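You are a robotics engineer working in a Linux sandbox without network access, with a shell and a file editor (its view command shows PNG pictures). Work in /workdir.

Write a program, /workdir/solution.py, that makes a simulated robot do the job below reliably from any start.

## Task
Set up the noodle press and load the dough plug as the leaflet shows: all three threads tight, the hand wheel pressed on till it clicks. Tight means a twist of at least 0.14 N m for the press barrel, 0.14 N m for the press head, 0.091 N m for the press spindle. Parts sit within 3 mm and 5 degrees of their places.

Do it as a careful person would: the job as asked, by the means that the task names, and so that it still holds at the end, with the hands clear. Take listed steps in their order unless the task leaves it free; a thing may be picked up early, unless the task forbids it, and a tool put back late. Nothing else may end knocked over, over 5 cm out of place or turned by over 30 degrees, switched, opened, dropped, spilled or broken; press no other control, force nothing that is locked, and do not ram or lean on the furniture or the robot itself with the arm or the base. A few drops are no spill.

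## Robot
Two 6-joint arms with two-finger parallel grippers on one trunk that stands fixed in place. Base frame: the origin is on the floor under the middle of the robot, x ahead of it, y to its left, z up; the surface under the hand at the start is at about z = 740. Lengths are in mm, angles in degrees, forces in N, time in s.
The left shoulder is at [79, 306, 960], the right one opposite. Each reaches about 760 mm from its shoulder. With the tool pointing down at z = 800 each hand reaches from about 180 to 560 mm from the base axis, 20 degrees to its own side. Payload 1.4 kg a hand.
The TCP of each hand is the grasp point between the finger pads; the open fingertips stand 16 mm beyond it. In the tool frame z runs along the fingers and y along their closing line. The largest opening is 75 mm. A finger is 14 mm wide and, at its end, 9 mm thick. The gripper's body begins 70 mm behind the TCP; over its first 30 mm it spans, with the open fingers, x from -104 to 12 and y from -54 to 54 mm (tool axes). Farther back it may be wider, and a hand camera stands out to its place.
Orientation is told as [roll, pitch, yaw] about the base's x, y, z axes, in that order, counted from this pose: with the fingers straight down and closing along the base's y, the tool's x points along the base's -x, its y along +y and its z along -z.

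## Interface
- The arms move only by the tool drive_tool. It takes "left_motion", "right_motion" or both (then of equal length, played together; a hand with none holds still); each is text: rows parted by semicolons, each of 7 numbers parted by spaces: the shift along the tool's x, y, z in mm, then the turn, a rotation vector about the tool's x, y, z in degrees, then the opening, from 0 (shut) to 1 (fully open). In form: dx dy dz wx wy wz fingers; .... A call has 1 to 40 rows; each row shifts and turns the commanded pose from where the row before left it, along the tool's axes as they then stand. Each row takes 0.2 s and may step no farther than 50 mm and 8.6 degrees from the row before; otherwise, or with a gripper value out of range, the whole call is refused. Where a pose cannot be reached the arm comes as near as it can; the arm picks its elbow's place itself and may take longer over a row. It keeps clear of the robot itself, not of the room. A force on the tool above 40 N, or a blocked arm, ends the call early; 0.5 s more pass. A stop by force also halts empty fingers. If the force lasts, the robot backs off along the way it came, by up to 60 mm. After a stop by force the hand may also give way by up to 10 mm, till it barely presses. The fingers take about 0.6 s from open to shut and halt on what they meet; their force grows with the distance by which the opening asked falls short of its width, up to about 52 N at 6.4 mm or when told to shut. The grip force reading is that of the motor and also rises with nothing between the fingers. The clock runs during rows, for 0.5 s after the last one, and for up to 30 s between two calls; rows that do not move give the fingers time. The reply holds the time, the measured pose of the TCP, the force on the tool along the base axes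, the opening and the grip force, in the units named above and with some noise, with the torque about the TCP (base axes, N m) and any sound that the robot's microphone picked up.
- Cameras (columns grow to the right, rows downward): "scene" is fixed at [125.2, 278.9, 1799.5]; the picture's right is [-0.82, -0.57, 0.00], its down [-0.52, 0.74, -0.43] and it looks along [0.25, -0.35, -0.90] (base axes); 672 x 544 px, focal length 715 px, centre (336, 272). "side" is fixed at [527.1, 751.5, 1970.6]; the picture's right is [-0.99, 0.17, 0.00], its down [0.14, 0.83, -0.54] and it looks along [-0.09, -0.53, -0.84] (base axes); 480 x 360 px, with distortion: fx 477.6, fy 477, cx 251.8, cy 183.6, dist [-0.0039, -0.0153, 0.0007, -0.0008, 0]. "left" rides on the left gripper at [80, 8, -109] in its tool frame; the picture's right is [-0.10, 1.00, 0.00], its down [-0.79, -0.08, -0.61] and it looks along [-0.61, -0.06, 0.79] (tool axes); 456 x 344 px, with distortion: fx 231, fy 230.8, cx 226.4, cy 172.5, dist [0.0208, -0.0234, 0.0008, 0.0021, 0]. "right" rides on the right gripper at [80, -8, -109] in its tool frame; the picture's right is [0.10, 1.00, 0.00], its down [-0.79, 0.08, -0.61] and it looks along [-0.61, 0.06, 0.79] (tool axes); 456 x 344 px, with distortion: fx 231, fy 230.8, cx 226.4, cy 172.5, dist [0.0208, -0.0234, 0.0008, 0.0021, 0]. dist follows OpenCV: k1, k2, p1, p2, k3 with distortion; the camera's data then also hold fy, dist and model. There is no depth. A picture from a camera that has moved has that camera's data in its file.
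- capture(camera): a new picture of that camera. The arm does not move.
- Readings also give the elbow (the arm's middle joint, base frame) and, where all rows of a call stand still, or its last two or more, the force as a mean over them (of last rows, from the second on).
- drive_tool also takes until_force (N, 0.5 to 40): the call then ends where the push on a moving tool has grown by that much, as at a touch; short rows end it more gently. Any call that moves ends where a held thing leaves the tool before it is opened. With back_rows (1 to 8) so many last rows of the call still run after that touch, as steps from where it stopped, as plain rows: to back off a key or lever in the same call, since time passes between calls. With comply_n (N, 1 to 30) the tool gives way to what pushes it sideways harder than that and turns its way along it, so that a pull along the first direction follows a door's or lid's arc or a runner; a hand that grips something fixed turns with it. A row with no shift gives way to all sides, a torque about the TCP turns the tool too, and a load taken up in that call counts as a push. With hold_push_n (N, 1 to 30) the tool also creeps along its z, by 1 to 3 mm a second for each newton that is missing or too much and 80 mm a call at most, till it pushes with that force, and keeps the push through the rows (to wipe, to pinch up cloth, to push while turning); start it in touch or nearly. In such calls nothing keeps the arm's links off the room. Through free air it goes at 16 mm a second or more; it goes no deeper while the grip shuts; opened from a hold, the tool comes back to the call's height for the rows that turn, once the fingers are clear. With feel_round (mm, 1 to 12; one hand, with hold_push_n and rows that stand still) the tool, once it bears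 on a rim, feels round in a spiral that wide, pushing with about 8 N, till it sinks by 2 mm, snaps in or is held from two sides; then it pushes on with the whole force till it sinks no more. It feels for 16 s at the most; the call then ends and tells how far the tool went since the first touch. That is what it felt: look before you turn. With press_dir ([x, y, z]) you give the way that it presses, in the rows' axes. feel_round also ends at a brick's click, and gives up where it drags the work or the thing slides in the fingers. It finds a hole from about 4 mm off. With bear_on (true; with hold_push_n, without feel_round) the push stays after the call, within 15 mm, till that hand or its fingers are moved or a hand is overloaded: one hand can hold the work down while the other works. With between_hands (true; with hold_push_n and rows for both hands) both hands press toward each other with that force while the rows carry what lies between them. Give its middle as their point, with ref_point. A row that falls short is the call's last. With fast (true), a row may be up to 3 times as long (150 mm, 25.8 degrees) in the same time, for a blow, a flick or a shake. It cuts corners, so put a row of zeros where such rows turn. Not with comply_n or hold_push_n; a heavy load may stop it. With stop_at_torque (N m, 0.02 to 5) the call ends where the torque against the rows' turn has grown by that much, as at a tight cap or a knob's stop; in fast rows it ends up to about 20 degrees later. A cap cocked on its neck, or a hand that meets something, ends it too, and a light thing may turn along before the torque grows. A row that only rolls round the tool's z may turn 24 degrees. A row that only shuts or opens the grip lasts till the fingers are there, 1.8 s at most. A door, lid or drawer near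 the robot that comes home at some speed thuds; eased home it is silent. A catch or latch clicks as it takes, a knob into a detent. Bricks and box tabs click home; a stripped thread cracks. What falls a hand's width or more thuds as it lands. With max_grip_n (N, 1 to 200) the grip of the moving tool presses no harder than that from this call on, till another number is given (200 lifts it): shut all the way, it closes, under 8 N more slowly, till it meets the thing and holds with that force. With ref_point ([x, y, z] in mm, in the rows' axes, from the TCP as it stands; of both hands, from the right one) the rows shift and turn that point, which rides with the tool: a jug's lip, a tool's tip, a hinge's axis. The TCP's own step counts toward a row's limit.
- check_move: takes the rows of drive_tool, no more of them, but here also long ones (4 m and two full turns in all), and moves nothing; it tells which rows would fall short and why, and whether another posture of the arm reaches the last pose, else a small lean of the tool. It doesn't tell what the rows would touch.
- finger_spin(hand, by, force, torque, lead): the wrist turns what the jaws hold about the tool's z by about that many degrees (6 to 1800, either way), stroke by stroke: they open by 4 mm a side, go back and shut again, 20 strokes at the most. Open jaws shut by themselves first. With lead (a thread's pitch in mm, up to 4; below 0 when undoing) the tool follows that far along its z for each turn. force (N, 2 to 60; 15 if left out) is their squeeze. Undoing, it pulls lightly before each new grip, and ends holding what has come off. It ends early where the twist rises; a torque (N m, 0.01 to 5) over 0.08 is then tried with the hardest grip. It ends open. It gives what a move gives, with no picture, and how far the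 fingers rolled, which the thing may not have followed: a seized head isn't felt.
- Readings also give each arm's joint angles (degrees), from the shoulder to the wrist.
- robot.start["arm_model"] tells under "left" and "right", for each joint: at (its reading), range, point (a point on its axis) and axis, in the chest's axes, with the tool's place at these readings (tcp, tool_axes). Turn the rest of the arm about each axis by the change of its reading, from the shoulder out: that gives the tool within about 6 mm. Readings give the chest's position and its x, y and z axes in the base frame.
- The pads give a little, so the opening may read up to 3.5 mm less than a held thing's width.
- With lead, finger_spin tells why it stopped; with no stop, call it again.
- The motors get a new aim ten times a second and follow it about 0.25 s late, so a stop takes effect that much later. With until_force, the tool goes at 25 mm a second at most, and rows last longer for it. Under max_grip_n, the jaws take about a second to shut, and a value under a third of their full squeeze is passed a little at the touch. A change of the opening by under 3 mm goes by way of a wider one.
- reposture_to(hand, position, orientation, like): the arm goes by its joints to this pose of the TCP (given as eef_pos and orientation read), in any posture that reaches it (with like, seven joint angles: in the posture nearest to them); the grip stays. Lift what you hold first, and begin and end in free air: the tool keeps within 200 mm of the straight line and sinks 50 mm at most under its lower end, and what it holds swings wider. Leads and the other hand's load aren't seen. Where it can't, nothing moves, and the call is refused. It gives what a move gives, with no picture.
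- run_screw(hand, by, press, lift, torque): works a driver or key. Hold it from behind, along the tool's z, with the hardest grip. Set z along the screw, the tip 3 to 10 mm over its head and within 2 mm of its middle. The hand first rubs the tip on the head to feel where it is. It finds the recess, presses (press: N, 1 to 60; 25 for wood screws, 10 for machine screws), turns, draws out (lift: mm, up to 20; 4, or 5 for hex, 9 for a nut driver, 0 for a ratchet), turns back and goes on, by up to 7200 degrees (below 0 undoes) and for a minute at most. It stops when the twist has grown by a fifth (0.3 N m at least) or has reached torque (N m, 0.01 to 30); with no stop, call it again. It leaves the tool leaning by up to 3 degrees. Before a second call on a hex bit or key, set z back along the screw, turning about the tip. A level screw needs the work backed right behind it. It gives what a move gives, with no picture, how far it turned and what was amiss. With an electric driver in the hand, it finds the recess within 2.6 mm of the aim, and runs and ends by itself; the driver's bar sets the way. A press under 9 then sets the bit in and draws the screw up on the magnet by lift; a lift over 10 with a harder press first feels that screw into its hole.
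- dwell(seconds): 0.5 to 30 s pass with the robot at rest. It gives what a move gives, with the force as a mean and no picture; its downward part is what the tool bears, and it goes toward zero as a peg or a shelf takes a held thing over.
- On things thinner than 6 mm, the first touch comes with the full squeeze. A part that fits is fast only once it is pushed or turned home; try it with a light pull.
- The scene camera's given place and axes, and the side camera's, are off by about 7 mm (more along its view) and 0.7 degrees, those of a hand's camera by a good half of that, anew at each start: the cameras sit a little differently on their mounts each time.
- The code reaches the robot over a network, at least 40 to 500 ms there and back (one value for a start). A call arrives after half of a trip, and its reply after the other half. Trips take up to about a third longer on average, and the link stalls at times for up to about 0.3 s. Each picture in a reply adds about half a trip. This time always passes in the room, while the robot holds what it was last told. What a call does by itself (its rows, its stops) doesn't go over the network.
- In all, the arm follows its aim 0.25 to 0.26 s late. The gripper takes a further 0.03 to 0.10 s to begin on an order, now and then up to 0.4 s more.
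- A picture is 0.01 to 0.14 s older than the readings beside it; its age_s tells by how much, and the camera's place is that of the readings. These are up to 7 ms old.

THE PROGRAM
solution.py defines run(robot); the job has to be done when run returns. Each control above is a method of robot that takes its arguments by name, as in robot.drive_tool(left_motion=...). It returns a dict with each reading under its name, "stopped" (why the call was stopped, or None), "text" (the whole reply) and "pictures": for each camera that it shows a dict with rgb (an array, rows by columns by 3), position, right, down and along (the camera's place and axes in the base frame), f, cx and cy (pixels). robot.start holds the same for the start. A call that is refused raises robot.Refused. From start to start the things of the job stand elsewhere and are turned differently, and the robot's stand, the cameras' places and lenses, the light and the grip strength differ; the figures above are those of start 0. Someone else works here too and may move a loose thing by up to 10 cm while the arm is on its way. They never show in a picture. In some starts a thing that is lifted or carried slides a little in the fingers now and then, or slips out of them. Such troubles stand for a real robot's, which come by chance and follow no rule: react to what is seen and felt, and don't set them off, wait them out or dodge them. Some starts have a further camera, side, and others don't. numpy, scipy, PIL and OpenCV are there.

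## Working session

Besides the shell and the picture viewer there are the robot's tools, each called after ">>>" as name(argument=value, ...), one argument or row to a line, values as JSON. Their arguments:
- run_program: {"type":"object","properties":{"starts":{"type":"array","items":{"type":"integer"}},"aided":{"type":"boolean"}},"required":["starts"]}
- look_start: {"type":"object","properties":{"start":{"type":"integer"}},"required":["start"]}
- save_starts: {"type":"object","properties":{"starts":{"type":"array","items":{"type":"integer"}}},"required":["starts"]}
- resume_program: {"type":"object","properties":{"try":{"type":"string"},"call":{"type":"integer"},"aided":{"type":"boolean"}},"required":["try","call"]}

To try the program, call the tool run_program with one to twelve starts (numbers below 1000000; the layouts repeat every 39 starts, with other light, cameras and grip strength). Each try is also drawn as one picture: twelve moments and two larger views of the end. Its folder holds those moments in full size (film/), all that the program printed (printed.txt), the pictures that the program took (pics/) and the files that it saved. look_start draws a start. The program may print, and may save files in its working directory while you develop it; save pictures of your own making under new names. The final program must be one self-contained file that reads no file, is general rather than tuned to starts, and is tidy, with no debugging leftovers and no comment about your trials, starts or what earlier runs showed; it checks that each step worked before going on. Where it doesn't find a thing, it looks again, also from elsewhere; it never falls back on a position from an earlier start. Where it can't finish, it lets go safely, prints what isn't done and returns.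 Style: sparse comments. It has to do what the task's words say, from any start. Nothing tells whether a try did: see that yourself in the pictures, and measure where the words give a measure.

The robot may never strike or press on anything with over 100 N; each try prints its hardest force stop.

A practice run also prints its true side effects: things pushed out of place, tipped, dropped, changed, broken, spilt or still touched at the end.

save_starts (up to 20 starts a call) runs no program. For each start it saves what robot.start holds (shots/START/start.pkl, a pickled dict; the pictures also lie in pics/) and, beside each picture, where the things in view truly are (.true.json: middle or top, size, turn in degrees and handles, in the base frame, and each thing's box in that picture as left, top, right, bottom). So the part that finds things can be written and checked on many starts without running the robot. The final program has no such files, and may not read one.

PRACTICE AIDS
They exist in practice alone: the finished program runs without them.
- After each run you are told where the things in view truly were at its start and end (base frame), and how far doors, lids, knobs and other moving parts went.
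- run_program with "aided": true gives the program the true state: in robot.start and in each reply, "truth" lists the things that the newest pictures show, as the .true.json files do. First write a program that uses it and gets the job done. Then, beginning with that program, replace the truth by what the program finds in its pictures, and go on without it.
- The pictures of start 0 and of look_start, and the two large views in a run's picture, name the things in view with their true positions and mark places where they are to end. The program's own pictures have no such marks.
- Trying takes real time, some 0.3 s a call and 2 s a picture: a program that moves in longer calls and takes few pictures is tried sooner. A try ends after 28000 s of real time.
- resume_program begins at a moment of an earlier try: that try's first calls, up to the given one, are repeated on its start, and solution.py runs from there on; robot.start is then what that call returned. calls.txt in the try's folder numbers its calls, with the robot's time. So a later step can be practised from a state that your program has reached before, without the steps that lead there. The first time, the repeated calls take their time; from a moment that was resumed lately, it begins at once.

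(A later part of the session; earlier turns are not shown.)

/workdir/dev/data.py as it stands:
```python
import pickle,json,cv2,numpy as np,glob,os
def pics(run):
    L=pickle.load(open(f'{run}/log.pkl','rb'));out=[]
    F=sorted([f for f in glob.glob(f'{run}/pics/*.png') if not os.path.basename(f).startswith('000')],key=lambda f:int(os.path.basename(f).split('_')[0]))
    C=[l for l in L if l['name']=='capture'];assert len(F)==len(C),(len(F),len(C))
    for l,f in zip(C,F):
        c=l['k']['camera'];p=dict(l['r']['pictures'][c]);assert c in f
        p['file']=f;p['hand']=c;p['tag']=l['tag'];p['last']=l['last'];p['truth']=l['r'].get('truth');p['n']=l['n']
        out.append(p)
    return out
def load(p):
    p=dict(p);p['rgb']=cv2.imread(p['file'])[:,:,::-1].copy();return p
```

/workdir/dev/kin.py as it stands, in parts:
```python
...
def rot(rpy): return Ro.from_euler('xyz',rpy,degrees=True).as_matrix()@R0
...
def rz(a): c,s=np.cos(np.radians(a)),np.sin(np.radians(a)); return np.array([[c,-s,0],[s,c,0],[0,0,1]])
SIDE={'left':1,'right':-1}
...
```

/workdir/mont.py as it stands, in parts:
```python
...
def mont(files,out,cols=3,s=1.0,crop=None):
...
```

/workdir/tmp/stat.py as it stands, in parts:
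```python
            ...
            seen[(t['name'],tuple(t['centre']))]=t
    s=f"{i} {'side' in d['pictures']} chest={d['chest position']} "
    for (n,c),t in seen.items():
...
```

View /workdir/tmp/m.png

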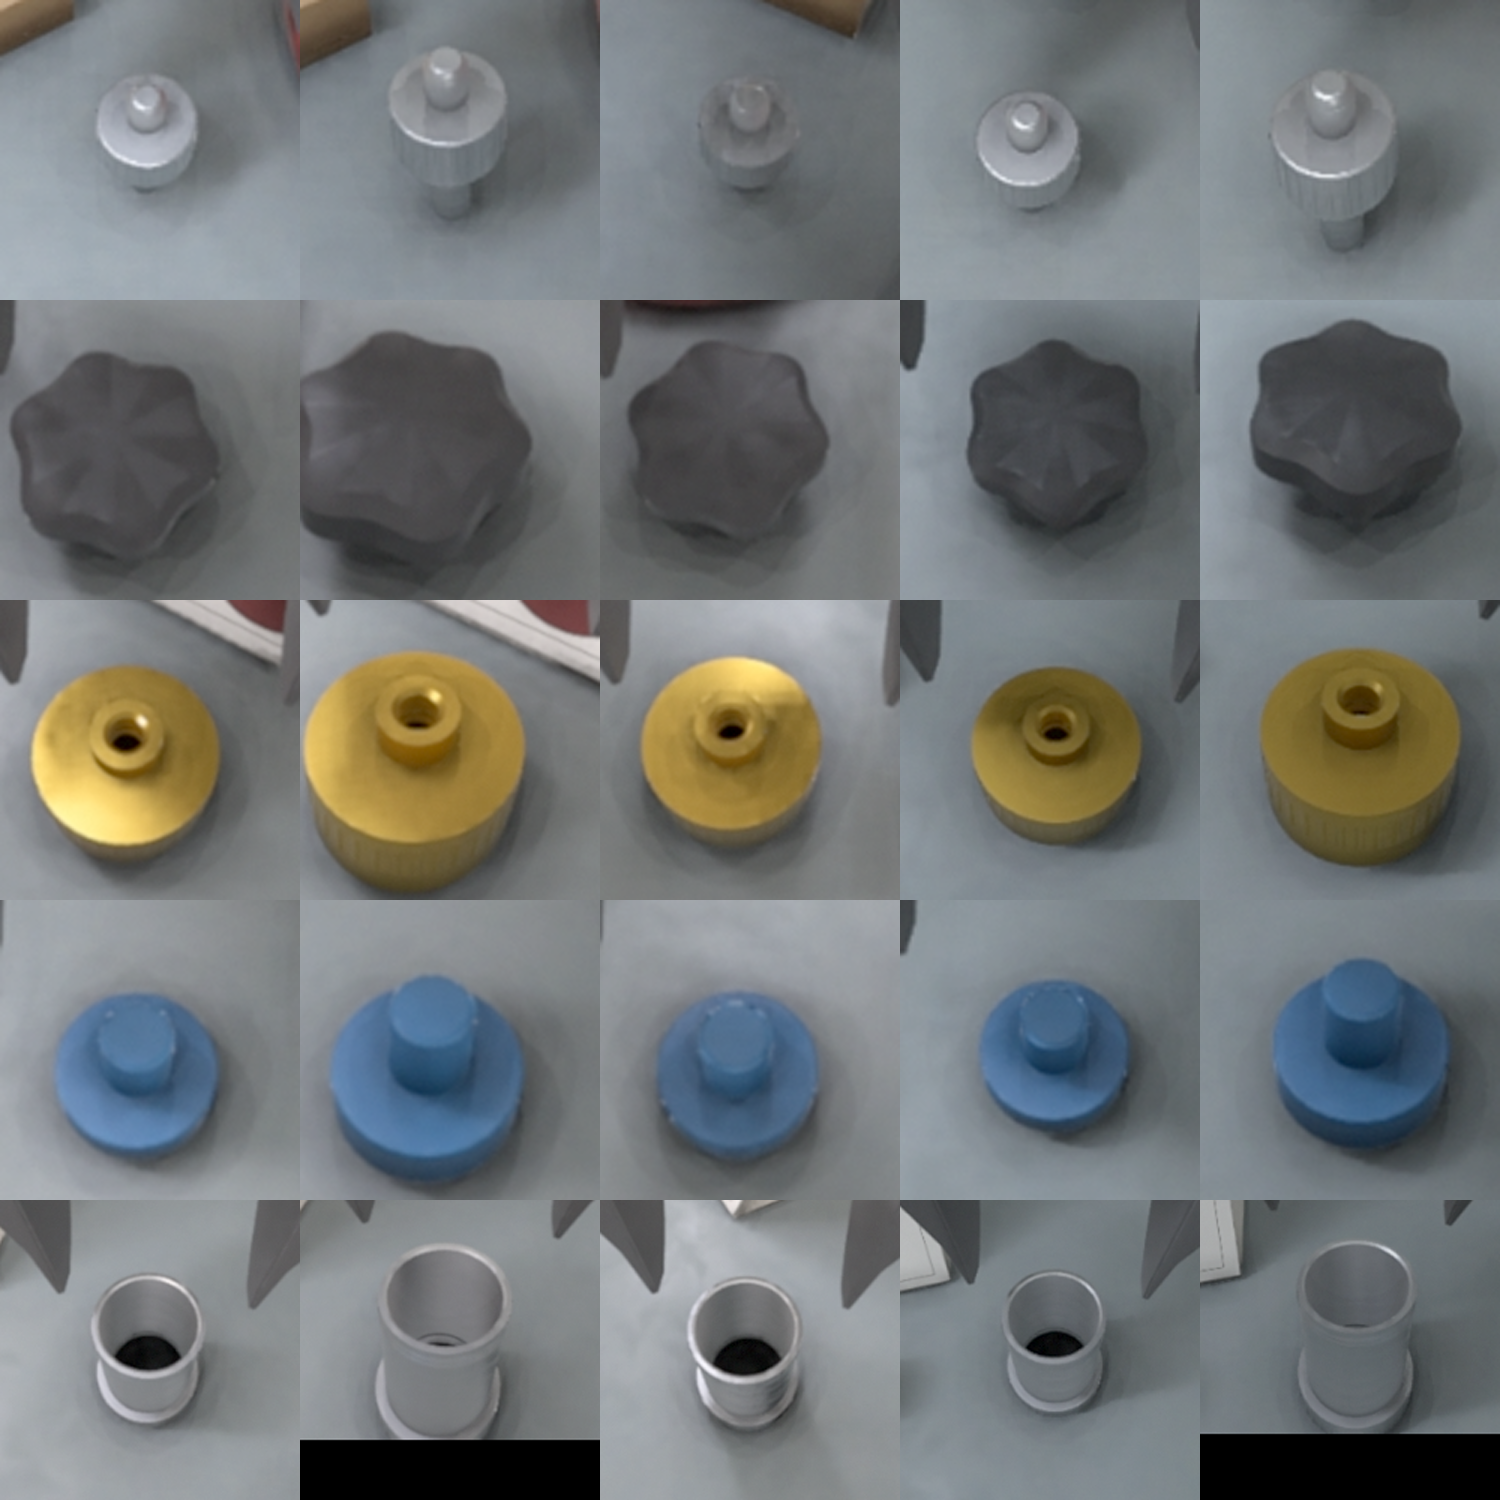

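View /workdir/tmp/m1.png

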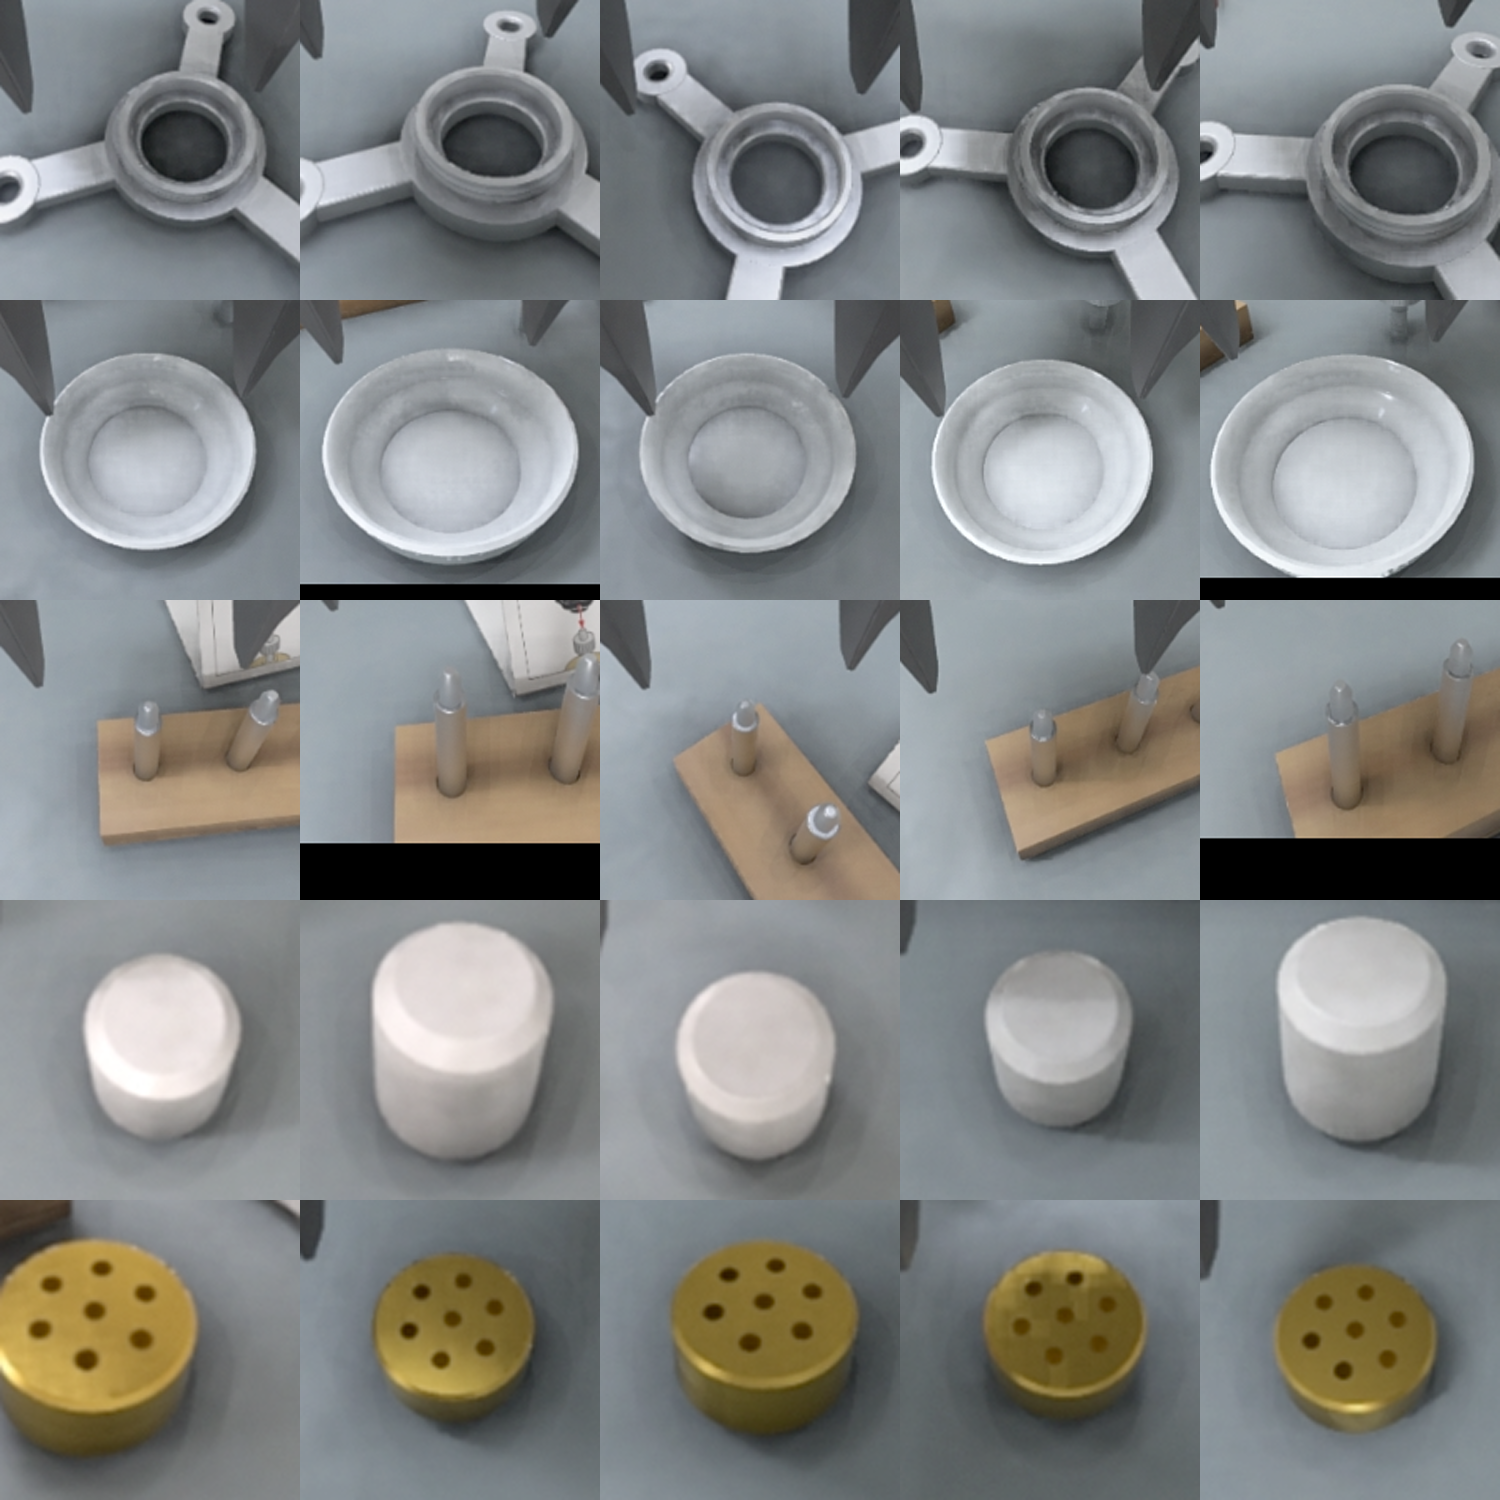

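```bash
cd /workdir; cat > tmp/t.py <<'E'
import sys;sys.path.insert(0,'dev');sys.path.insert(0,'.')
from data import *;from mont import mont
A=[p for p in pics('runs/007_start3') if p['tag']=='press foot']
g=lambda f:(255*(cv2.imread(f)/255)**.7).astype(np.uint8)
mont([g(p['file'])[0:230,60:400] for p in A[:2]],'tmp/m.png',2,2.5)
A=[p for p in pics('runs/006_start3') if p['tag']=='fingers']
g=lambda f:(255*(cv2.imread(f)/255)**.55).astype(np.uint8)
mont([g(p['file'])[110:,30:430] for p in (A[0],A[2],A[4],A[9])],'tmp/m1.png',2,2)
E
python3 tmp/t.py
```

```text
(no output)
```

View /workdir/tmp/m.png

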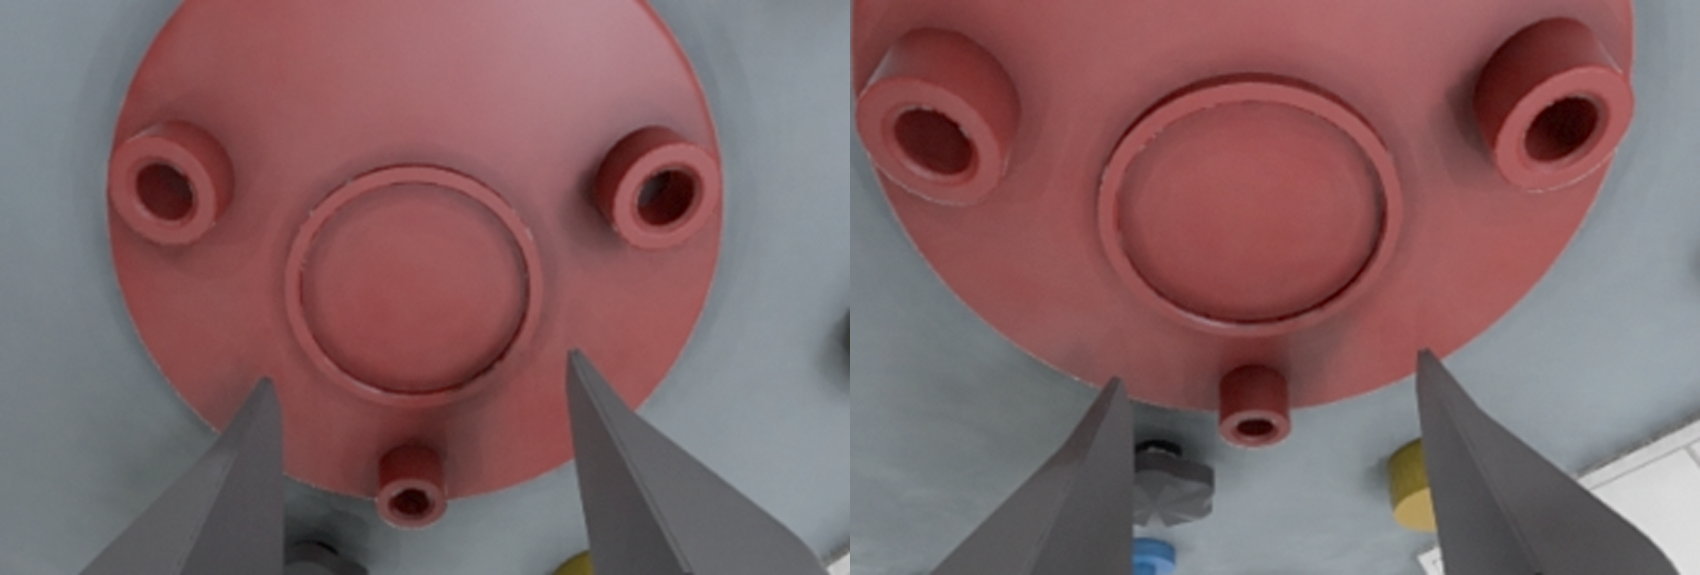

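View /workdir/tmp/m1.png

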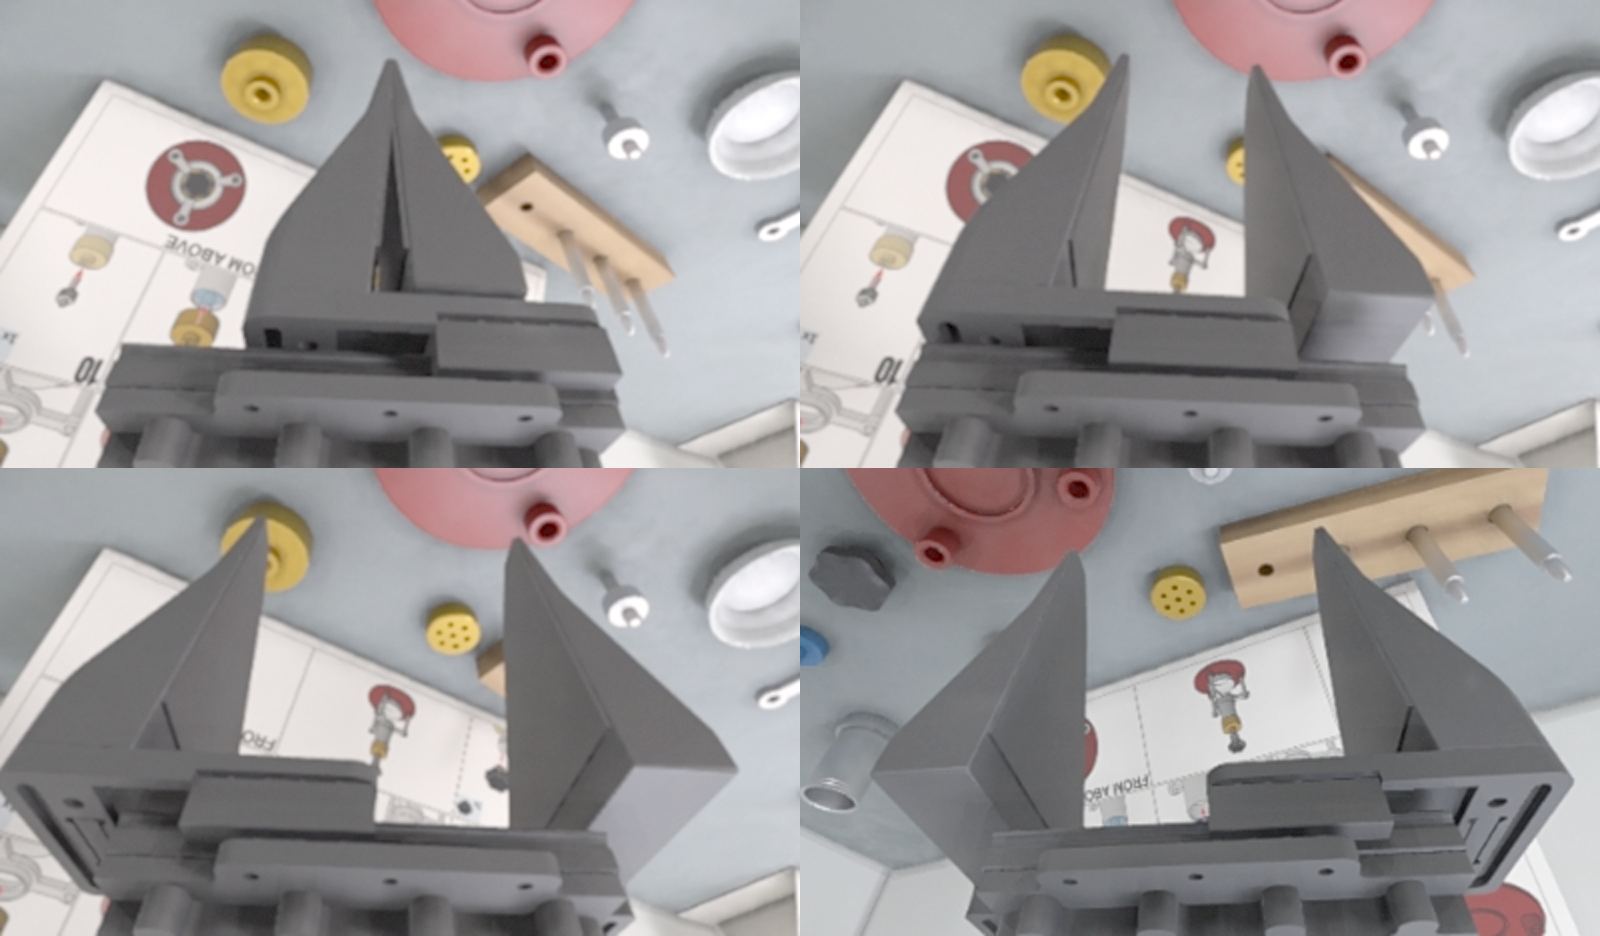

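```bash
cd /workdir; cat > dev/vis.py <<'E'
import numpy as np,cv2
from scipy.spatial.transform import Rotation as Ro
from kin import rx,ry,rz
def pose(R=np.eye(3),p=(0,0,0)):
    T=np.eye(4);T[:3,:3]=R;T[:3,3]=p;return T
def inv(T): return pose(T[:3,:3].T,-T[:3,:3].T@T[:3,3])
def apply(T,X): return X@T[:3,:3].T+T[:3,3]
def twist(v): return pose(Ro.from_rotvec(v[3:],degrees=True).as_matrix(),v[:3])
def untwist(T): return np.r_[T[:3,3],Ro.from_matrix(T[:3,:3]).as_rotvec(degrees=True)]
def unit(v): return v/(np.linalg.norm(v,axis=-1,keepdims=True)+1e-12)

class Shape:
    """Turned bodies (x, y, profile of r, z) and flat slabs (outline, z0, z1)."""
    def __init__(s,bodies,slabs=(),counts=None):
        s.bodies=[(np.array([x,y,0.]),np.array(p,float)[:,:2],[len(v)==2 for v in p]) for x,y,p in bodies]
        s.slabs=[(np.array(o,float),a,b,closed) for o,a,b,closed in slabs]
        X,T=[],[];s.counts=[]
        def cnt(n):
            s.counts.append(counts[len(s.counts)] if counts else n);return s.counts[-1]
        for c,prof,sharp in s.bodies:
            for (r,z),e in zip(prof,sharp):
                if r>0 and e:
                    n=cnt(int(np.clip(r*2.5,16,130)));a=(np.arange(n)+.5)*2*np.pi/n
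                    X.append(c+np.c_[r*np.cos(a),r*np.sin(a),np.full(n,z)]);T.append(np.c_[-np.sin(a),np.cos(a),np.zeros(n)])
        out=[np.zeros((sum(map(len,X)),3))]
        for o,z0,z1,closed in s.slabs:
            for i in range(len(o)):
                a,b=o[i],o[(i+1)%len(o)]
                if not closed and i%2: continue
                n=cnt(int(np.linalg.norm(b-a)/3)+1);f=(np.arange(n)[:,None]+.5)/n;t=unit(b-a)
                for z,k in((z1,0),(z0,1)):
                    X.append(np.c_[a+(b-a)*f,np.full(n,z)]);T.append(np.tile([*t,0],(n,1)));out.append(np.tile([t[1]*k,-t[0]*k,0],(n,1)))
        s.X,s.T,s.out=np.vstack(X),np.vstack(T),np.vstack(out)
        s.seg=np.array([[*c[:2],*a,*b] for c,p,_ in s.bodies for a,b in zip(p,p[1:])])
        rows=[]
        for g in s.seg:
            n=cnt(int(abs(g[5]-g[3])/2))
            rows+=[[*g,(i+.5)/n,k] for i in range(n) for k in(1,-1)]
        s.flank=np.array(rows).reshape(-1,8)
    def edges(s,eye):
        x,y,r0,z0,r1,z1,f,k=s.flank.T
        r,z=r0+(r1-r0)*f,z0+(z1-z0)*f
        c=(r+(r1-r0)/(z1-z0)*(eye[2]-z))/np.hypot(eye[0]-x,eye[1]-y)
        a=np.arctan2(eye[1]-y,eye[0]-x)+k*np.arccos(np.clip(c,-1,1))
        X=np.c_[x+r*np.cos(a),y+r*np.sin(a),z];T=unit(np.c_[(r1-r0)*np.cos(a),(r1-r0)*np.sin(a),z1-z0])
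        ok=np.r_[((eye-s.X)*s.out).sum(1)>=0,(abs(c)<.9)&(z1>z0)]
        return np.vstack([s.X,X]),np.vstack([s.T,T]),ok
    def hides(s,X,eye,near=.6):
        d=unit(eye-X);x,y,r0,z0,r1,z1=s.seg.T
        px,py,pz=X[:,:1]-x,X[:,1:2]-y,X[:,2:]
        dx,dy,dz=d[:,:1],d[:,1:2],d[:,2:]
        flat=abs(z1-z0)<1e-6
        k=(r1-r0)/np.where(flat,1,z1-z0);r=r0+k*(pz-z0)
        A=dx*dx+dy*dy-(k*dz)**2;B=px*dx+py*dy-r*k*dz;D=B*B-A*(px*px+py*py-r*r)
        hit=np.zeros(A.shape,bool)
        with np.errstate(all='ignore'):
            for sign in(1,-1):
                t=(-B+sign*np.sqrt(D))/A;z=pz+t*dz
                hit|=~flat&(t>near)&((z-z0)*(z-z1)<=0)
            t=(z0-pz)/dz;r=np.hypot(px+t*dx,py+t*dy)
            hit|=flat&(t>near)&((r-r0)*(r-r1)<=0)
            hit=hit.any(1)
            for o,z0,z1,_ in s.slabs:
                for z in(z1,(z0+z1)/2):
                    t=(z-X[:,2])/d[:,2];P=X[:,None,:2]+t[:,None,None]*d[:,None,:2]-o;e=np.roll(o,-1,0)-o
                    cross=(P[...,1]*(P[...,1]-e[:,1])<0)&(P[...,0]<e[:,0]*P[...,1]/e[:,1])
                    hit|=(t>(near if z==z1 else 1e9))&(cross.sum(1)%2==1)
        return hit

class View:
    def __init__(s,pic):
        s.rgb=pic['rgb'];s.h,s.w=s.rgb.shape[:2]
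        s.T=pose(Ro.from_matrix(np.c_[pic['right'],pic['down'],pic['along']]).as_matrix(),pic['position'])
        s.f=np.array([pic['f'],pic.get('fy',pic['f'])]);s.c=np.array([pic['cx'],pic['cy']])
        s.dist=np.array(pic.get('dist',np.zeros(5)),float)
        s.im=cv2.GaussianBlur(np.sqrt(s.rgb.astype(np.float32)+8)*20,(0,0),.6)
        s.blind=None
    def project(s,Y):
        x=Y[...,:2]/np.maximum(Y[...,2:],1);r=np.minimum((x*x).sum(-1,keepdims=True),2.5)
        k1,k2,p1,p2,k3=s.dist;xy=x[...,:1]*x[...,1:]
        x=x*(1+r*(k1+r*(k2+r*k3)))+2*xy*[p1,p2]+(r+2*x*x)*[p2,p1]
        return x*s.f+s.c
    def inside(s,uv,m=3): return (uv[...,0]>m)&(uv[...,0]<s.w-1-m)&(uv[...,1]>m)&(uv[...,1]<s.h-1-m)
    def outline(s,shape,T,others=(),full=False):
        """Visible edge points of shape at T (camera frame): points, pixels, normals."""
        eye=inv(T)[:3,3];X,D,ok=shape.edges(eye)
        Y=apply(T,X);uv=s.project(Y)
        ok&=s.inside(uv)&(Y[:,2]>20)
        if s.blind is not None: ok[ok]=~s.blind(Y[ok],uv[ok])
        ok[ok]=~shape.hides(X[ok],eye)
        for sh,U in others:
            V=inv(U);ok[ok]=~sh.hides(apply(V,Y[ok]),V[:3,3],1.5)
        t=s.project(Y[ok]+.1*D[ok]@T[:3,:3].T)-uv[ok]
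        res=X[ok],uv[ok],unit(t)[:,::-1]*[1,-1]
        return (*res,ok) if full else res
    def peaks(s,uv,n,reach):
        """Edge candidates along the normals: offsets and strengths."""
        o=np.arange(-reach-1,reach+1.1,.5);t=n[:,::-1]*[1,-1]
        P=(uv[:,None]+o[:,None]*n[:,None]).astype(np.float32)
        c=sum(cv2.remap(s.im,P+np.float32(k*t[:,None]),None,cv2.INTER_CUBIC,borderMode=cv2.BORDER_REPLICATE) for k in(-1.2,0,1.2))/3
        g=np.linalg.norm(c[:,2:]-c[:,:-2],axis=2)
        a,b,e=g[:,:-2],g[:,1:-1],g[:,2:]
        top=(b>a)&(b>=e)
        off=o[2:-2]+.25*(a-e)/np.where(top,a-2*b+e,-1)*top
        return off,np.where(top,b**2/(b**2+25),0)*np.sqrt(b/(b+20))
    def slopes(s,T,X,n):
        """Shift along the normals (px) per mm of the points, in the shape's axes."""
        Y=apply(T,X);uv=s.project(Y)
        return np.stack([((s.project(Y+.1*T[:3,k])-uv)*n).sum(1)*10 for k in range(3)],1)
def jac(g,X): return np.c_[g,np.cross(X,g)*np.pi/180]
def assign(off,st,pred,sig):
    L=st*np.exp(-.5*((off-pred[:,None])/sig)**2)
    tot=L.sum(1)+1e-12
    return (L*off).sum(1)/tot,tot/(tot+.08)
def refine(v,shape,T,info,others=(),sigs=(3,2,1.3,.9,.7),T0=None):
    """Fit the pose T (shape in camera); info is the prior's information about T0."""
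    T0=T if T0 is None else T0
    for sig in sigs:
        X,uv,n=v.outline(shape,T,others)
        if len(X)<8: return T,np.zeros((6,6)),0,0
        off,st=v.peaks(uv,n,int(2.5*sig+1.5));J=jac(v.slopes(T,X,n),X)
        e0=untwist(inv(T0)@T);d=np.zeros(6)
        for _ in range(5):
            y,w=assign(off,st,J@d,sig)
            H=(J.T*w)@J/max(sig,1)**2
            d=np.linalg.solve(H+info,(J.T*w)@y/max(sig,1)**2-info@e0)
        T=T@twist(d)
    return T,H,w.mean(),len(X)
def draw(v,items,k=3,box=None,gam=.7):
    im=cv2.resize((255*(v.rgb[:,:,::-1]/255)**gam).astype(np.uint8),None,fx=k,fy=k,interpolation=cv2.INTER_CUBIC)
    U=[]
    for i,(sh,T) in enumerate(items):
        X,uv,n=v.outline(sh,T,items[:i]+items[i+1:]);U.append(uv)
        for p in uv: cv2.circle(im,tuple(np.round(((p+.5)*k-.5)*8).astype(int)),6,(0,255,0),-1,cv2.LINE_AA,3)
    if box:
        uv=np.vstack(U)
        if not len(uv): return np.zeros((box,box,3),np.uint8)
        c=(uv.min(0)+uv.max(0))/2*k;r=(uv.max(0)-uv.min(0)).max()*k*.56
        im=cv2.resize(cv2.getRectSubPix(im,(int(2*r),int(2*r)),tuple(c)),(box,box),interpolation=cv2.INTER_AREA)
    return im
def responses(v):
    if not hasattr(v,'resp'):
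        gx,gy=cv2.Sobel(v.im,-1,1,0)/8,cv2.Sobel(v.im,-1,0,1)/8
        a,b,c=(gx*gx).sum(2),(gx*gy).sum(2),(gy*gy).sum(2)
        t=np.arange(12)[:,None,None]*np.float32(np.pi/12)
        g=np.sqrt(np.maximum(a*np.cos(t)**2+2*b*np.cos(t)*np.sin(t)+c*np.sin(t)**2,0)).astype(np.float32)
        v.resp=np.maximum(g-1.5*np.roll(g,6,0),-.3*g)/(g+4)
    return v.resp
def shift_search(v,shape,T,reach,others=()):
    """Best picture shift of the outline; gives the moved pose and its score."""
    X,uv,n=v.outline(shape,T,others)
    if len(X)<8: return T,0
    R=np.pad(responses(v),((0,0),(reach,reach),(reach,reach)))
    b=np.round(np.arctan2(n[:,1],n[:,0])/np.pi*12).astype(int)%12
    S=sum(R[k,y:y+2*reach+1,x:x+2*reach+1] for k,(x,y) in zip(b,np.round(uv).astype(int)))/len(X)
    y,x=np.unravel_index(S.argmax(),S.shape)
    T=T.copy();T[:2,3]+=(np.array([x,y])-reach)/v.f*apply(T,X)[:,2].mean()
    return T,S.max()
E
cat > dev/shapes.py <<'E'
from vis import *
def three(r,a0=0): return [(r*np.cos(a),r*np.sin(a)) for a in np.radians([a0,a0+120,a0+240])]
def foot(t=10,ch=1.5,ri=30,ro=33.5,rh=14,rb=66,br=11.5,hr=6.4,hc=7.8,hz=30.5,top=32,a0=0,R=85,counts=None):
    return Shape([(0,0,[(R,0),(R,t-ch),(R-ch,t),(ro,t),(ro,rh),(ri,rh),(ri,t),(0,t)])]+[(x,y,[(br,t),(br,top),(hc,top),(hr,hz),(hr,t,0)]) for x,y in three(rb,a0)],counts=counts)
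E
cat > tmp/t.py <<'E'
import sys;sys.path.insert(0,'dev');sys.path.insert(0,'.')
from data import *;from mont import mont
from shapes import *
A=[p for p in pics('runs/007_start3') if p['tag']=='press foot']
out=[]
for p in A[:3]:
    v=View(load(p));t=[t for t in p['truth'] if t['name']=='press foot'][0]
    best=[]
    for a0 in(0,30,60,90):
        T=inv(v.T)@pose(rz(t['yaw']+a0),[*t['centre'][:2],740])
        T,s=shift_search(v,foot(),T,25);T,H,q,n=refine(v,foot(),T,np.eye(6)*.05,sigs=(5,4,3,2,1.3,1));best.append((q,a0,T))
    q,a0,T=max(best,key=lambda x:x[0]);print(q,a0,untwist(inv(pose(rz(t['yaw']+a0),[*t['centre'][:2],740]))@v.T@T))
    out.append(draw(v,[(foot(),T)],box=560))
mont(out,'tmp/m.png',3)
E
python3 tmp/t.py
```

```text
Traceback (most recent call last):
  File "/workdir/tmp/t.py", line 11, in <module>
    T,s=shift_search(v,foot(),T,25);T,H,q,n=refine(v,foot(),T,np.eye(6)*.05,sigs=(5,4,3,2,1.3,1));best.append((q,a0,T))
                       ~~~~^^
  File "/workdir/dev/shapes.py", line 4, in foot
    return Shape([(0,0,[(R,0),(R,t-ch),(R-ch,t),(ro,t),(ro,rh),(ri,rh),(ri,t),(0,t)])]+[(x,y,[(br,t),(br,top),(hc,top),(hr,hz),(hr,t,0)]) for x,y in three(rb,a0)],counts=counts)
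  File "/workdir/dev/vis.py", line 15, in __init__
    s.bodies=[(np.array([x,y,0.]),np.array(p,float)[:,:2],[len(v)==2 for v in p]) for x,y,p in bodies]
                                  ~~~~~~~~^^^^^^^^^
ValueError: setting an array element with a sequence. The requested array has an inhomogeneous shape after 1 dimensions. The detected shape was (5,) + inhomogeneous part.
```

```bash
cd /workdir; sed -i 's/np.array(p,float)\[:,:2\]/np.array([v[:2] for v in p],float)/' dev/vis.py; python3 tmp/t.py
```

```text
0.7917428929822564 90 [-1.03235009  1.21521261  4.93887517  0.80772587  0.01937516  1.10713787]
0.7942175479860778 90 [-1.8132012   3.11975495  4.02880784  1.71138541 -0.0179777   1.43880783]
0.7394731373054638 90 [ 0.64616962  1.19431857  4.5523003  -1.12208659  1.27406939  0.92289437]
```

View /workdir/tmp/m.png

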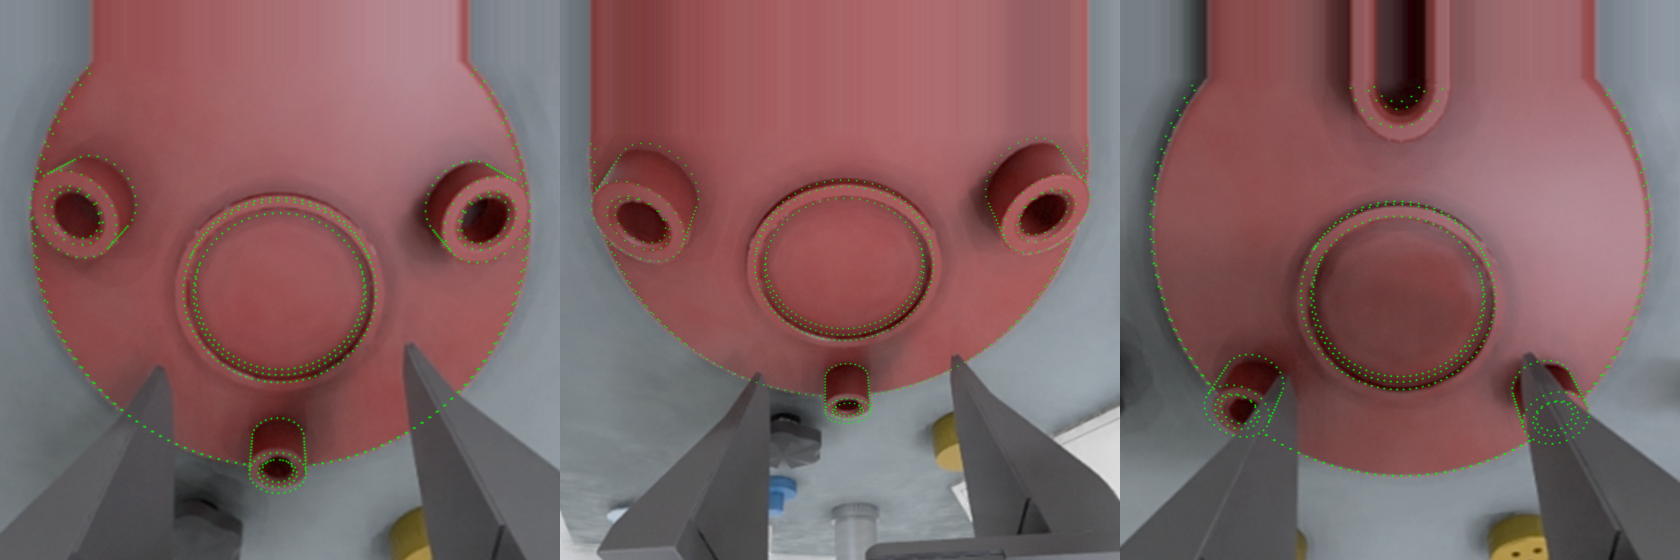

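```bash
cd /workdir; cat > tmp/fing.py <<'E'
import sys;sys.path.insert(0,'dev');sys.path.insert(0,'.')
from data import *;from mont import mont
from shapes import *
from kin import *
np.set_printoptions(suppress=True,precision=2,linewidth=200)
obs=[];groups={}
M={'left':[],'right':[]}
for i in range(39):
    d=pickle.load(open(f'shots/{i}/start.pkl','rb'))
    for h in SIDE:
        v=View(d['pictures'][h]);obs.append((v,h,d[h+'_grip_width'],groups.setdefault((i,h),len(groups))))
for i in(1,3,12,19):
    for p in pics(f'runs/006_start{i}'):
        if p['tag'] in('fingers','cal'):
            h=p['hand'];v=View(load(p));M[h].append(inv(pose(rot(p['last'][h+'_orientation']),p['last'][h+'_eef_pos']))@v.T)
            if p['tag']=='fingers': obs.append((v,h,p['last'][h+'_grip_width'],groups[i,h]))
MOUNT={}
for h in SIDE:
    m=np.array(M[h]);MOUNT[h]=pose(Ro.from_matrix(m[:,:3,:3]).mean().as_matrix(),m[:,:3,3].mean(0));print(h,m[:,:3,3].mean(0),m[:,:3,3].std(0),Ro.from_matrix(MOUNT[h][:3,:3]).as_rotvec(degrees=True))
print([round(o[2],1) for o in obs[78:88]])
v=obs[0][0]
def ray(uv): return MOUNT['right'][:3,:3]@np.r_[(np.array(uv)-v.c)/v.f,1]
o=lambda x,y:(x/2+30,(y-468)/2+110);hf=lambda x,y:((x-800)/2+30,y/2+110)
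A=[((240,752),None),((267,560),(1129,90)),((266,520),(1127,56)),((258,520),(1119,56)),((235,555),(1099,100)),((60,690),(968,222)),((2,770),(922,316))]
B=[((510,825),None),((504,580),(1246,100)),((511,539),(1251,67)),((521,539),(1261,67)),((552,592),(1282,115)),((705,730),(1400,250)),((738,770),(1432,295))]
c=MOUNT['right'][:3,3];V=[]
for s,F in((-1,A),(1,B)):
    for k,(a,b) in enumerate(F):
        r=ray(o(*a))
        if k<3: t=(s*37.5-c[1])/r[1]
        elif k<5: t=[143,132][k-3]
        else: t=np.linalg.lstsq(np.c_[r,-ray(hf(*b))],[0,s*18.75,0],rcond=None)[0][0]
        V.append((c+t*r)*[1,s,1]-[0,37.5,0])
V=np.array(V);print(V);V0=V.copy()
W=[];sg=[]
for f,s in((0,-1),(7,1)):
    for k in range(6):
        n=[22,7,2,10,30,12][k]
        for j in range(n):
            w=np.zeros(14);t=(j+.5)/n;t=.08+.84*t;w[f+k]=1-t;w[f+k+1]=t;dw=np.zeros(14);dw[f+k]=-1;dw[f+k+1]=1;W.append((w,dw));sg.append(s)
DW=np.array([w[1] for w in W]);W=np.array([w[0] for w in W]);sg=np.array(sg)
E=np.zeros((len(groups),6))
for it,sig in enumerate([6,5,4,4,3,3,2,2,1.5,1.5,1,1,1,.8,.8,.8]):
    N=42+6*len(groups);H=np.zeros((N,N));g=np.zeros(N);Q=[]
    for v,h,w,gi in obs:
        S=np.c_[np.ones(len(sg)),-SIDE[h]*sg,np.ones(len(sg))]
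        X=(W@V+[0,w/2,0])*S;T=inv(MOUNT[h])@twist(E[gi])
        uv=v.project(apply(T,X));n=unit(v.project(apply(T,X+.1*unit(DW@V*S)))-uv)[:,::-1]*[1,-1]
        off,st=v.peaks(uv,n,int(2.5*sig+1.5));y,wt=assign(off,st,np.zeros(len(X)),sig)
        if w<15: wt*=W[:,[0,1,2,7,8,9]].sum(1)<.01
        G=v.slopes(T,X,n);J=np.c_[(W[:,:,None]*(G*S)[:,None]).reshape(len(X),42)*(it>2),jac(G,X)]
        idx=np.r_[0:42,42+6*gi:48+6*gi];H[np.ix_(idx,idx)]+=(J.T*wt)@J/sig**2*2;g[idx]+=(J.T*wt)@y/sig**2*2;Q.append((wt.mean(),np.sqrt((wt*y*y).sum()/wt.sum())))
    pr=np.r_[np.full(42,1/4.),np.tile([1/9,1/9,1/9,8,8,8],len(groups))]
    d=np.linalg.solve(H+np.diag(pr),g-pr*np.r_[(V-V0).ravel(),E.ravel()])
    V+=d[:42].reshape(14,3);E+=d[42:].reshape(-1,6)
    print(sig,np.mean(Q,0),np.min(Q,0))
print(V);print(E.mean(0),E.std(0),abs(E).max(0));print(E[::2].mean(0),E[1::2].mean(0))
pickle.dump((V,E,groups,MOUNT),open('tmp/fing.pkl','wb'))
E
python3 tmp/fing.py
```

```text
left [  80.15    7.94 -109.04] [0.36 0.32 0.23] [-28.46 -31.34  91.74]
right [  80.08   -7.54 -109.7 ] [0.6  0.47 0.23] [-30.59 -27.73  81.07]
[0.0, 19.1, 37.2, 56.0, 74.8, 0.0, 18.9, 37.2, 55.8, 75.1]
[[-32.71   0.   -38.09]
 [ -0.16   0.     5.73]
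 [ 12.03  -0.     8.25]
 [  6.63   4.74  17.19]
 [  3.76   7.83   1.3 ]
 [ 10.19  23.   -54.99]
 [  7.7   24.81 -69.24]
 [-45.54   0.   -47.83]
 [ -5.31   0.    12.66]
 [  7.5    0.    17.39]
 [  9.97   1.73  13.59]
 [  4.31   8.12  -5.18]
 [ 18.08  15.26 -61.11]
 [ 14.01  20.67 -65.88]]
6 [0.88 3.36] [0.53 1.7 ]
5 [0.89 2.32] [0.52 1.21]
4 [0.89 1.66] [0.51 0.87]
4 [0.9  1.42] [0.55 0.78]
3 [0.89 0.88] [0.57 0.41]
3 [0.89 0.73] [0.57 0.36]
2 [0.88 0.59] [0.56 0.29]
2 [0.89 0.49] [0.57 0.23]
1.5 [0.88 0.4 ] [0.56 0.17]
1.5 [0.88 0.36] [0.56 0.16]
1 [0.87 0.33] [0.53 0.14]
1 [0.87 0.31] [0.53 0.13]
1 [0.87 0.31] [0.53 0.13]
0.8 [0.86 0.31] [0.49 0.14]
0.8 [0.86 0.3 ] [0.5  0.14]
0.8 [0.87 0.3 ] [0.49 0.14]
[[-42.57   2.14 -29.47]
 [ -7.55   0.19  11.06]
 [  5.75   0.79  16.96]
 [  8.62   2.6   13.41]
 [  9.36   7.04 -14.44]
 [  8.78  22.94 -50.95]
 [  5.15  25.64 -68.64]
 [-52.58   1.84 -41.65]
 [ -5.69  -0.85  12.49]
 [  5.88   0.06  16.62]
 [  8.98   1.35  12.82]
 [  9.24   5.95 -14.02]
 [  9.43  23.2  -55.59]
 [  7.83  24.57 -64.16]]
[-1.15 -0.04  0.31  0.06  0.02 -0.01] [3.41 2.15 4.5  0.35 0.36 0.26] [ 8.31  5.28 12.82  1.8   1.88  0.82]
[-1.06 -0.31  0.34  0.1   0.   -0.01] [-1.24  0.23  0.28  0.03  0.03 -0.02]
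```

```bash
cd /workdir; cat > dev/hand.py <<'E'
from vis import *
from kin import *
FINGER=np.array([[-42.6,2.1,-29.5],[-7.55,.2,11.05],[5.75,.8,16.95],[8.6,2.6,13.4],[9.35,7.05,-14.45],[8.8,22.95,-50.95],[5.15,25.65,-68.65],
 [-52.6,1.85,-41.65],[-5.7,-.85,12.5],[5.9,.05,16.6],[9,1.35,12.8],[9.25,5.95,-14],[9.45,23.2,-55.6],[7.85,24.55,-64.15]])
def fingers(h,w):
    F=FINGER+[0,w/2,0];F[:7,1]*=SIDE[h];F[7:,1]*=-SIDE[h];return F[:7],F[7:]
class Fingers:
    def __init__(s,h,w):
        X,D=[],[]
        for F in fingers(h,w):
            for a,b,n in zip(F,F[1:],(22,7,2,10,30,12)):
                X.append(a+(b-a)*np.linspace(.1,.9,n)[:,None]);D.append(np.tile(unit(b-a),(n,1)))
        s.X,s.D=np.vstack(X),np.vstack(D)
    def edges(s,eye): return s.X,s.D,np.ones(len(s.X),bool)
    def hides(s,X,eye,near=0): return np.zeros(len(X),bool)
def blind(v,h,w,mount):
    T=inv(mount);m=np.zeros((v.h,v.w),np.uint8)
    P=[v.project(apply(T,F)) for F in fingers(h,w)]
    for p in P: cv2.fillPoly(m,[np.round(np.vstack([p,[[p[-1,0],v.h],[p[0,0],v.h]]])).astype(np.int32)],1)
    cv2.fillPoly(m,[np.round(v.project(apply(T,np.array([[12,-56,-62],[12,56,-62],[30,45,-92],[30,-45,-92.]])))).astype(np.int32)],1)
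    m=cv2.dilate(m,np.ones((5,5),np.uint8));v.mask=m
    def f(Y,uv):
        i=np.round(uv).astype(int);return (m[i[:,1],i[:,0]]>0)&(apply(mount,Y)[:,0]<11)
    v.blind=f
def fit_mount(views,h,M0):
    info=np.diag([1/12,1/6,1/20,8,8,8]);T0=inv(M0);T=T0
    for v,w in views:
        T,H,q,n=refine(v,Fingers(h,w),T,info,sigs=(7,5,4,3,2,1.3,1,.8) if T is T0 else (1.3,1,.8),T0=T0)
        info=info+H;T0=T
    return inv(T)
E
cat >> dev/data.py <<'E'
from hand import *
def views(run,tags=None):
    P=pics(run);out=[]
    for h in SIDE:
        Q=[p for p in P if p['hand']==h]
        if not Q: continue
        tool=lambda p:pose(rot(p['last'][h+'_orientation']),p['last'][h+'_eef_pos'])
        op=[p for p in Q if p['last'][h+'_grip_width']>70][:5]
        V=[(View(load(p)),p['last'][h+'_grip_width']) for p in op]
        M0=inv(tool(op[0]))@V[0][0].T
        M=fit_mount(V,h,M0)
        for p in Q:
            if tags and p['tag'] not in tags: continue
            v=View(load(p));v.p=p;v.hand=h;v.mount=M;v.read=tool(p);v.given=inv(v.read)@v.T;v.T=v.read@M;blind(v,h,p['last'][h+'_grip_width'],M);out.append(v)
    return out
E
cat > dev/shapefit.py <<'E'
from data import *
from shapes import *
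import inspect
np.set_printoptions(suppress=True,precision=2,linewidth=200)
def shapefit(fn,free,obs,sigs=(2,2,1.5,1.5,1,1,.8,.8,.7,.7),ps=1.5):
    """obs: list of [view,T,T0,info]"""
    par={k:inspect.signature(fn).parameters[k].default for k in free};p0=np.array(list(par.values()),float);x=p0.copy()
    counts=fn().counts
    for sig in sigs:
        sh=fn(**dict(zip(free,x)),counts=counts);alt=[fn(**dict(zip(free,x+.02*e)),counts=counts) for e in np.eye(len(x))]
        Hs=np.eye(len(x))/ps**2;gs=-Hs@(x-p0);loc=[];Q=[]
        for o in obs:
            v,T,T0,info=o[:4]
            X,uv,n,ok=v.outline(sh,T,o[4] if len(o)>4 else (),full=True)
            if len(X)<10: loc.append(None);continue
            eye=inv(T)[:3,3];G=v.slopes(T,X,n);J=jac(G,X)
            S=np.stack([((a.edges(eye)[0][ok]-X)*G).sum(1)/.02 for a in alt],1)
            off,st=v.peaks(uv,n,int(2.5*sig+1.5));y,w=assign(off,st,np.zeros(len(X)),sig);Q.append((w.mean(),np.sqrt((w*y*y).sum()/w.sum())));w=w/max(sig,1)**2
            A=np.linalg.inv((J.T*w)@J+info);B=(J.T*w)@S;g=(J.T*w)@y-info@untwist(inv(T0)@T)
            Hs+=(S.T*w)@S-B.T@A@B;gs+=(S.T*w)@y-B.T@A@g;loc.append((A,B,g))
        d=np.linalg.solve(Hs,gs);x+=d
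        for o,l in zip(obs,loc):
            if l: o[1]=o[1]@twist(l[0]@(l[2]-l[1]@d))
    print(fn.__name__,np.mean(Q,0),','.join(f'{k}={a:.2f}' for k,a in zip(free,x)))
    return fn(**dict(zip(free,x)))
E
sed -i 's/a0=0,R=85/a0=90,R=85/; s/ri=30,ro=33.5/ri=32,ro=35.5/' dev/shapes.py
cat > tmp/t.py <<'E'
import sys;sys.path.insert(0,'dev');sys.path.insert(0,'.')
from shapefit import *;from mont import mont
obs=[]
sh=foot()
for run in('006_start1','006_start3','006_start12','006_start19'):
  for v in views('runs/'+run,['cal']):
    t=[t for t in v.p['truth'] if t['name']=='press foot'][0]
    v.W=pose(rz(t['yaw']),[*t['centre'][:2],740]);v.run=run
    T0=inv(v.T)@v.W
    if len(v.outline(sh,T0)[0])<350: continue
    T,s=shift_search(v,sh,T0,30);T,H,q,n=refine(v,sh,T,np.eye(6)*.01,sigs=(5,4,3,2,1.3,1))
    if q>.7: obs.append([v,T,T0,np.eye(6)*.005])
print(len(obs))
sh=shapefit(foot,'t ch ri ro rh rb br hr hc hz'.split(),obs)
pickle.dump([(o[0].run,o[0].hand,o[0].p['last'],o[0].read,o[0].mount,o[0].W,o[1],refine(o[0],sh,o[1],o[3],sigs=(.8,.7))[1:],o[0].given) for o in obs],open('tmp/cal.pkl','wb'))
mont([draw(o[0],[(sh,o[1])],box=500) for o in obs[5::50][:3]],'tmp/m.png',3)
E
time python3 tmp/t.py
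```

```text
218
foot [0.85 0.44] t=12.57,ch=-0.08,ri=33.42,ro=34.79,rh=12.58,rb=66.39,br=11.57,hr=6.89,hc=6.37,hz=30.29
real	1m1.430s
user	0m49.268s
sys	0m12.328s
```

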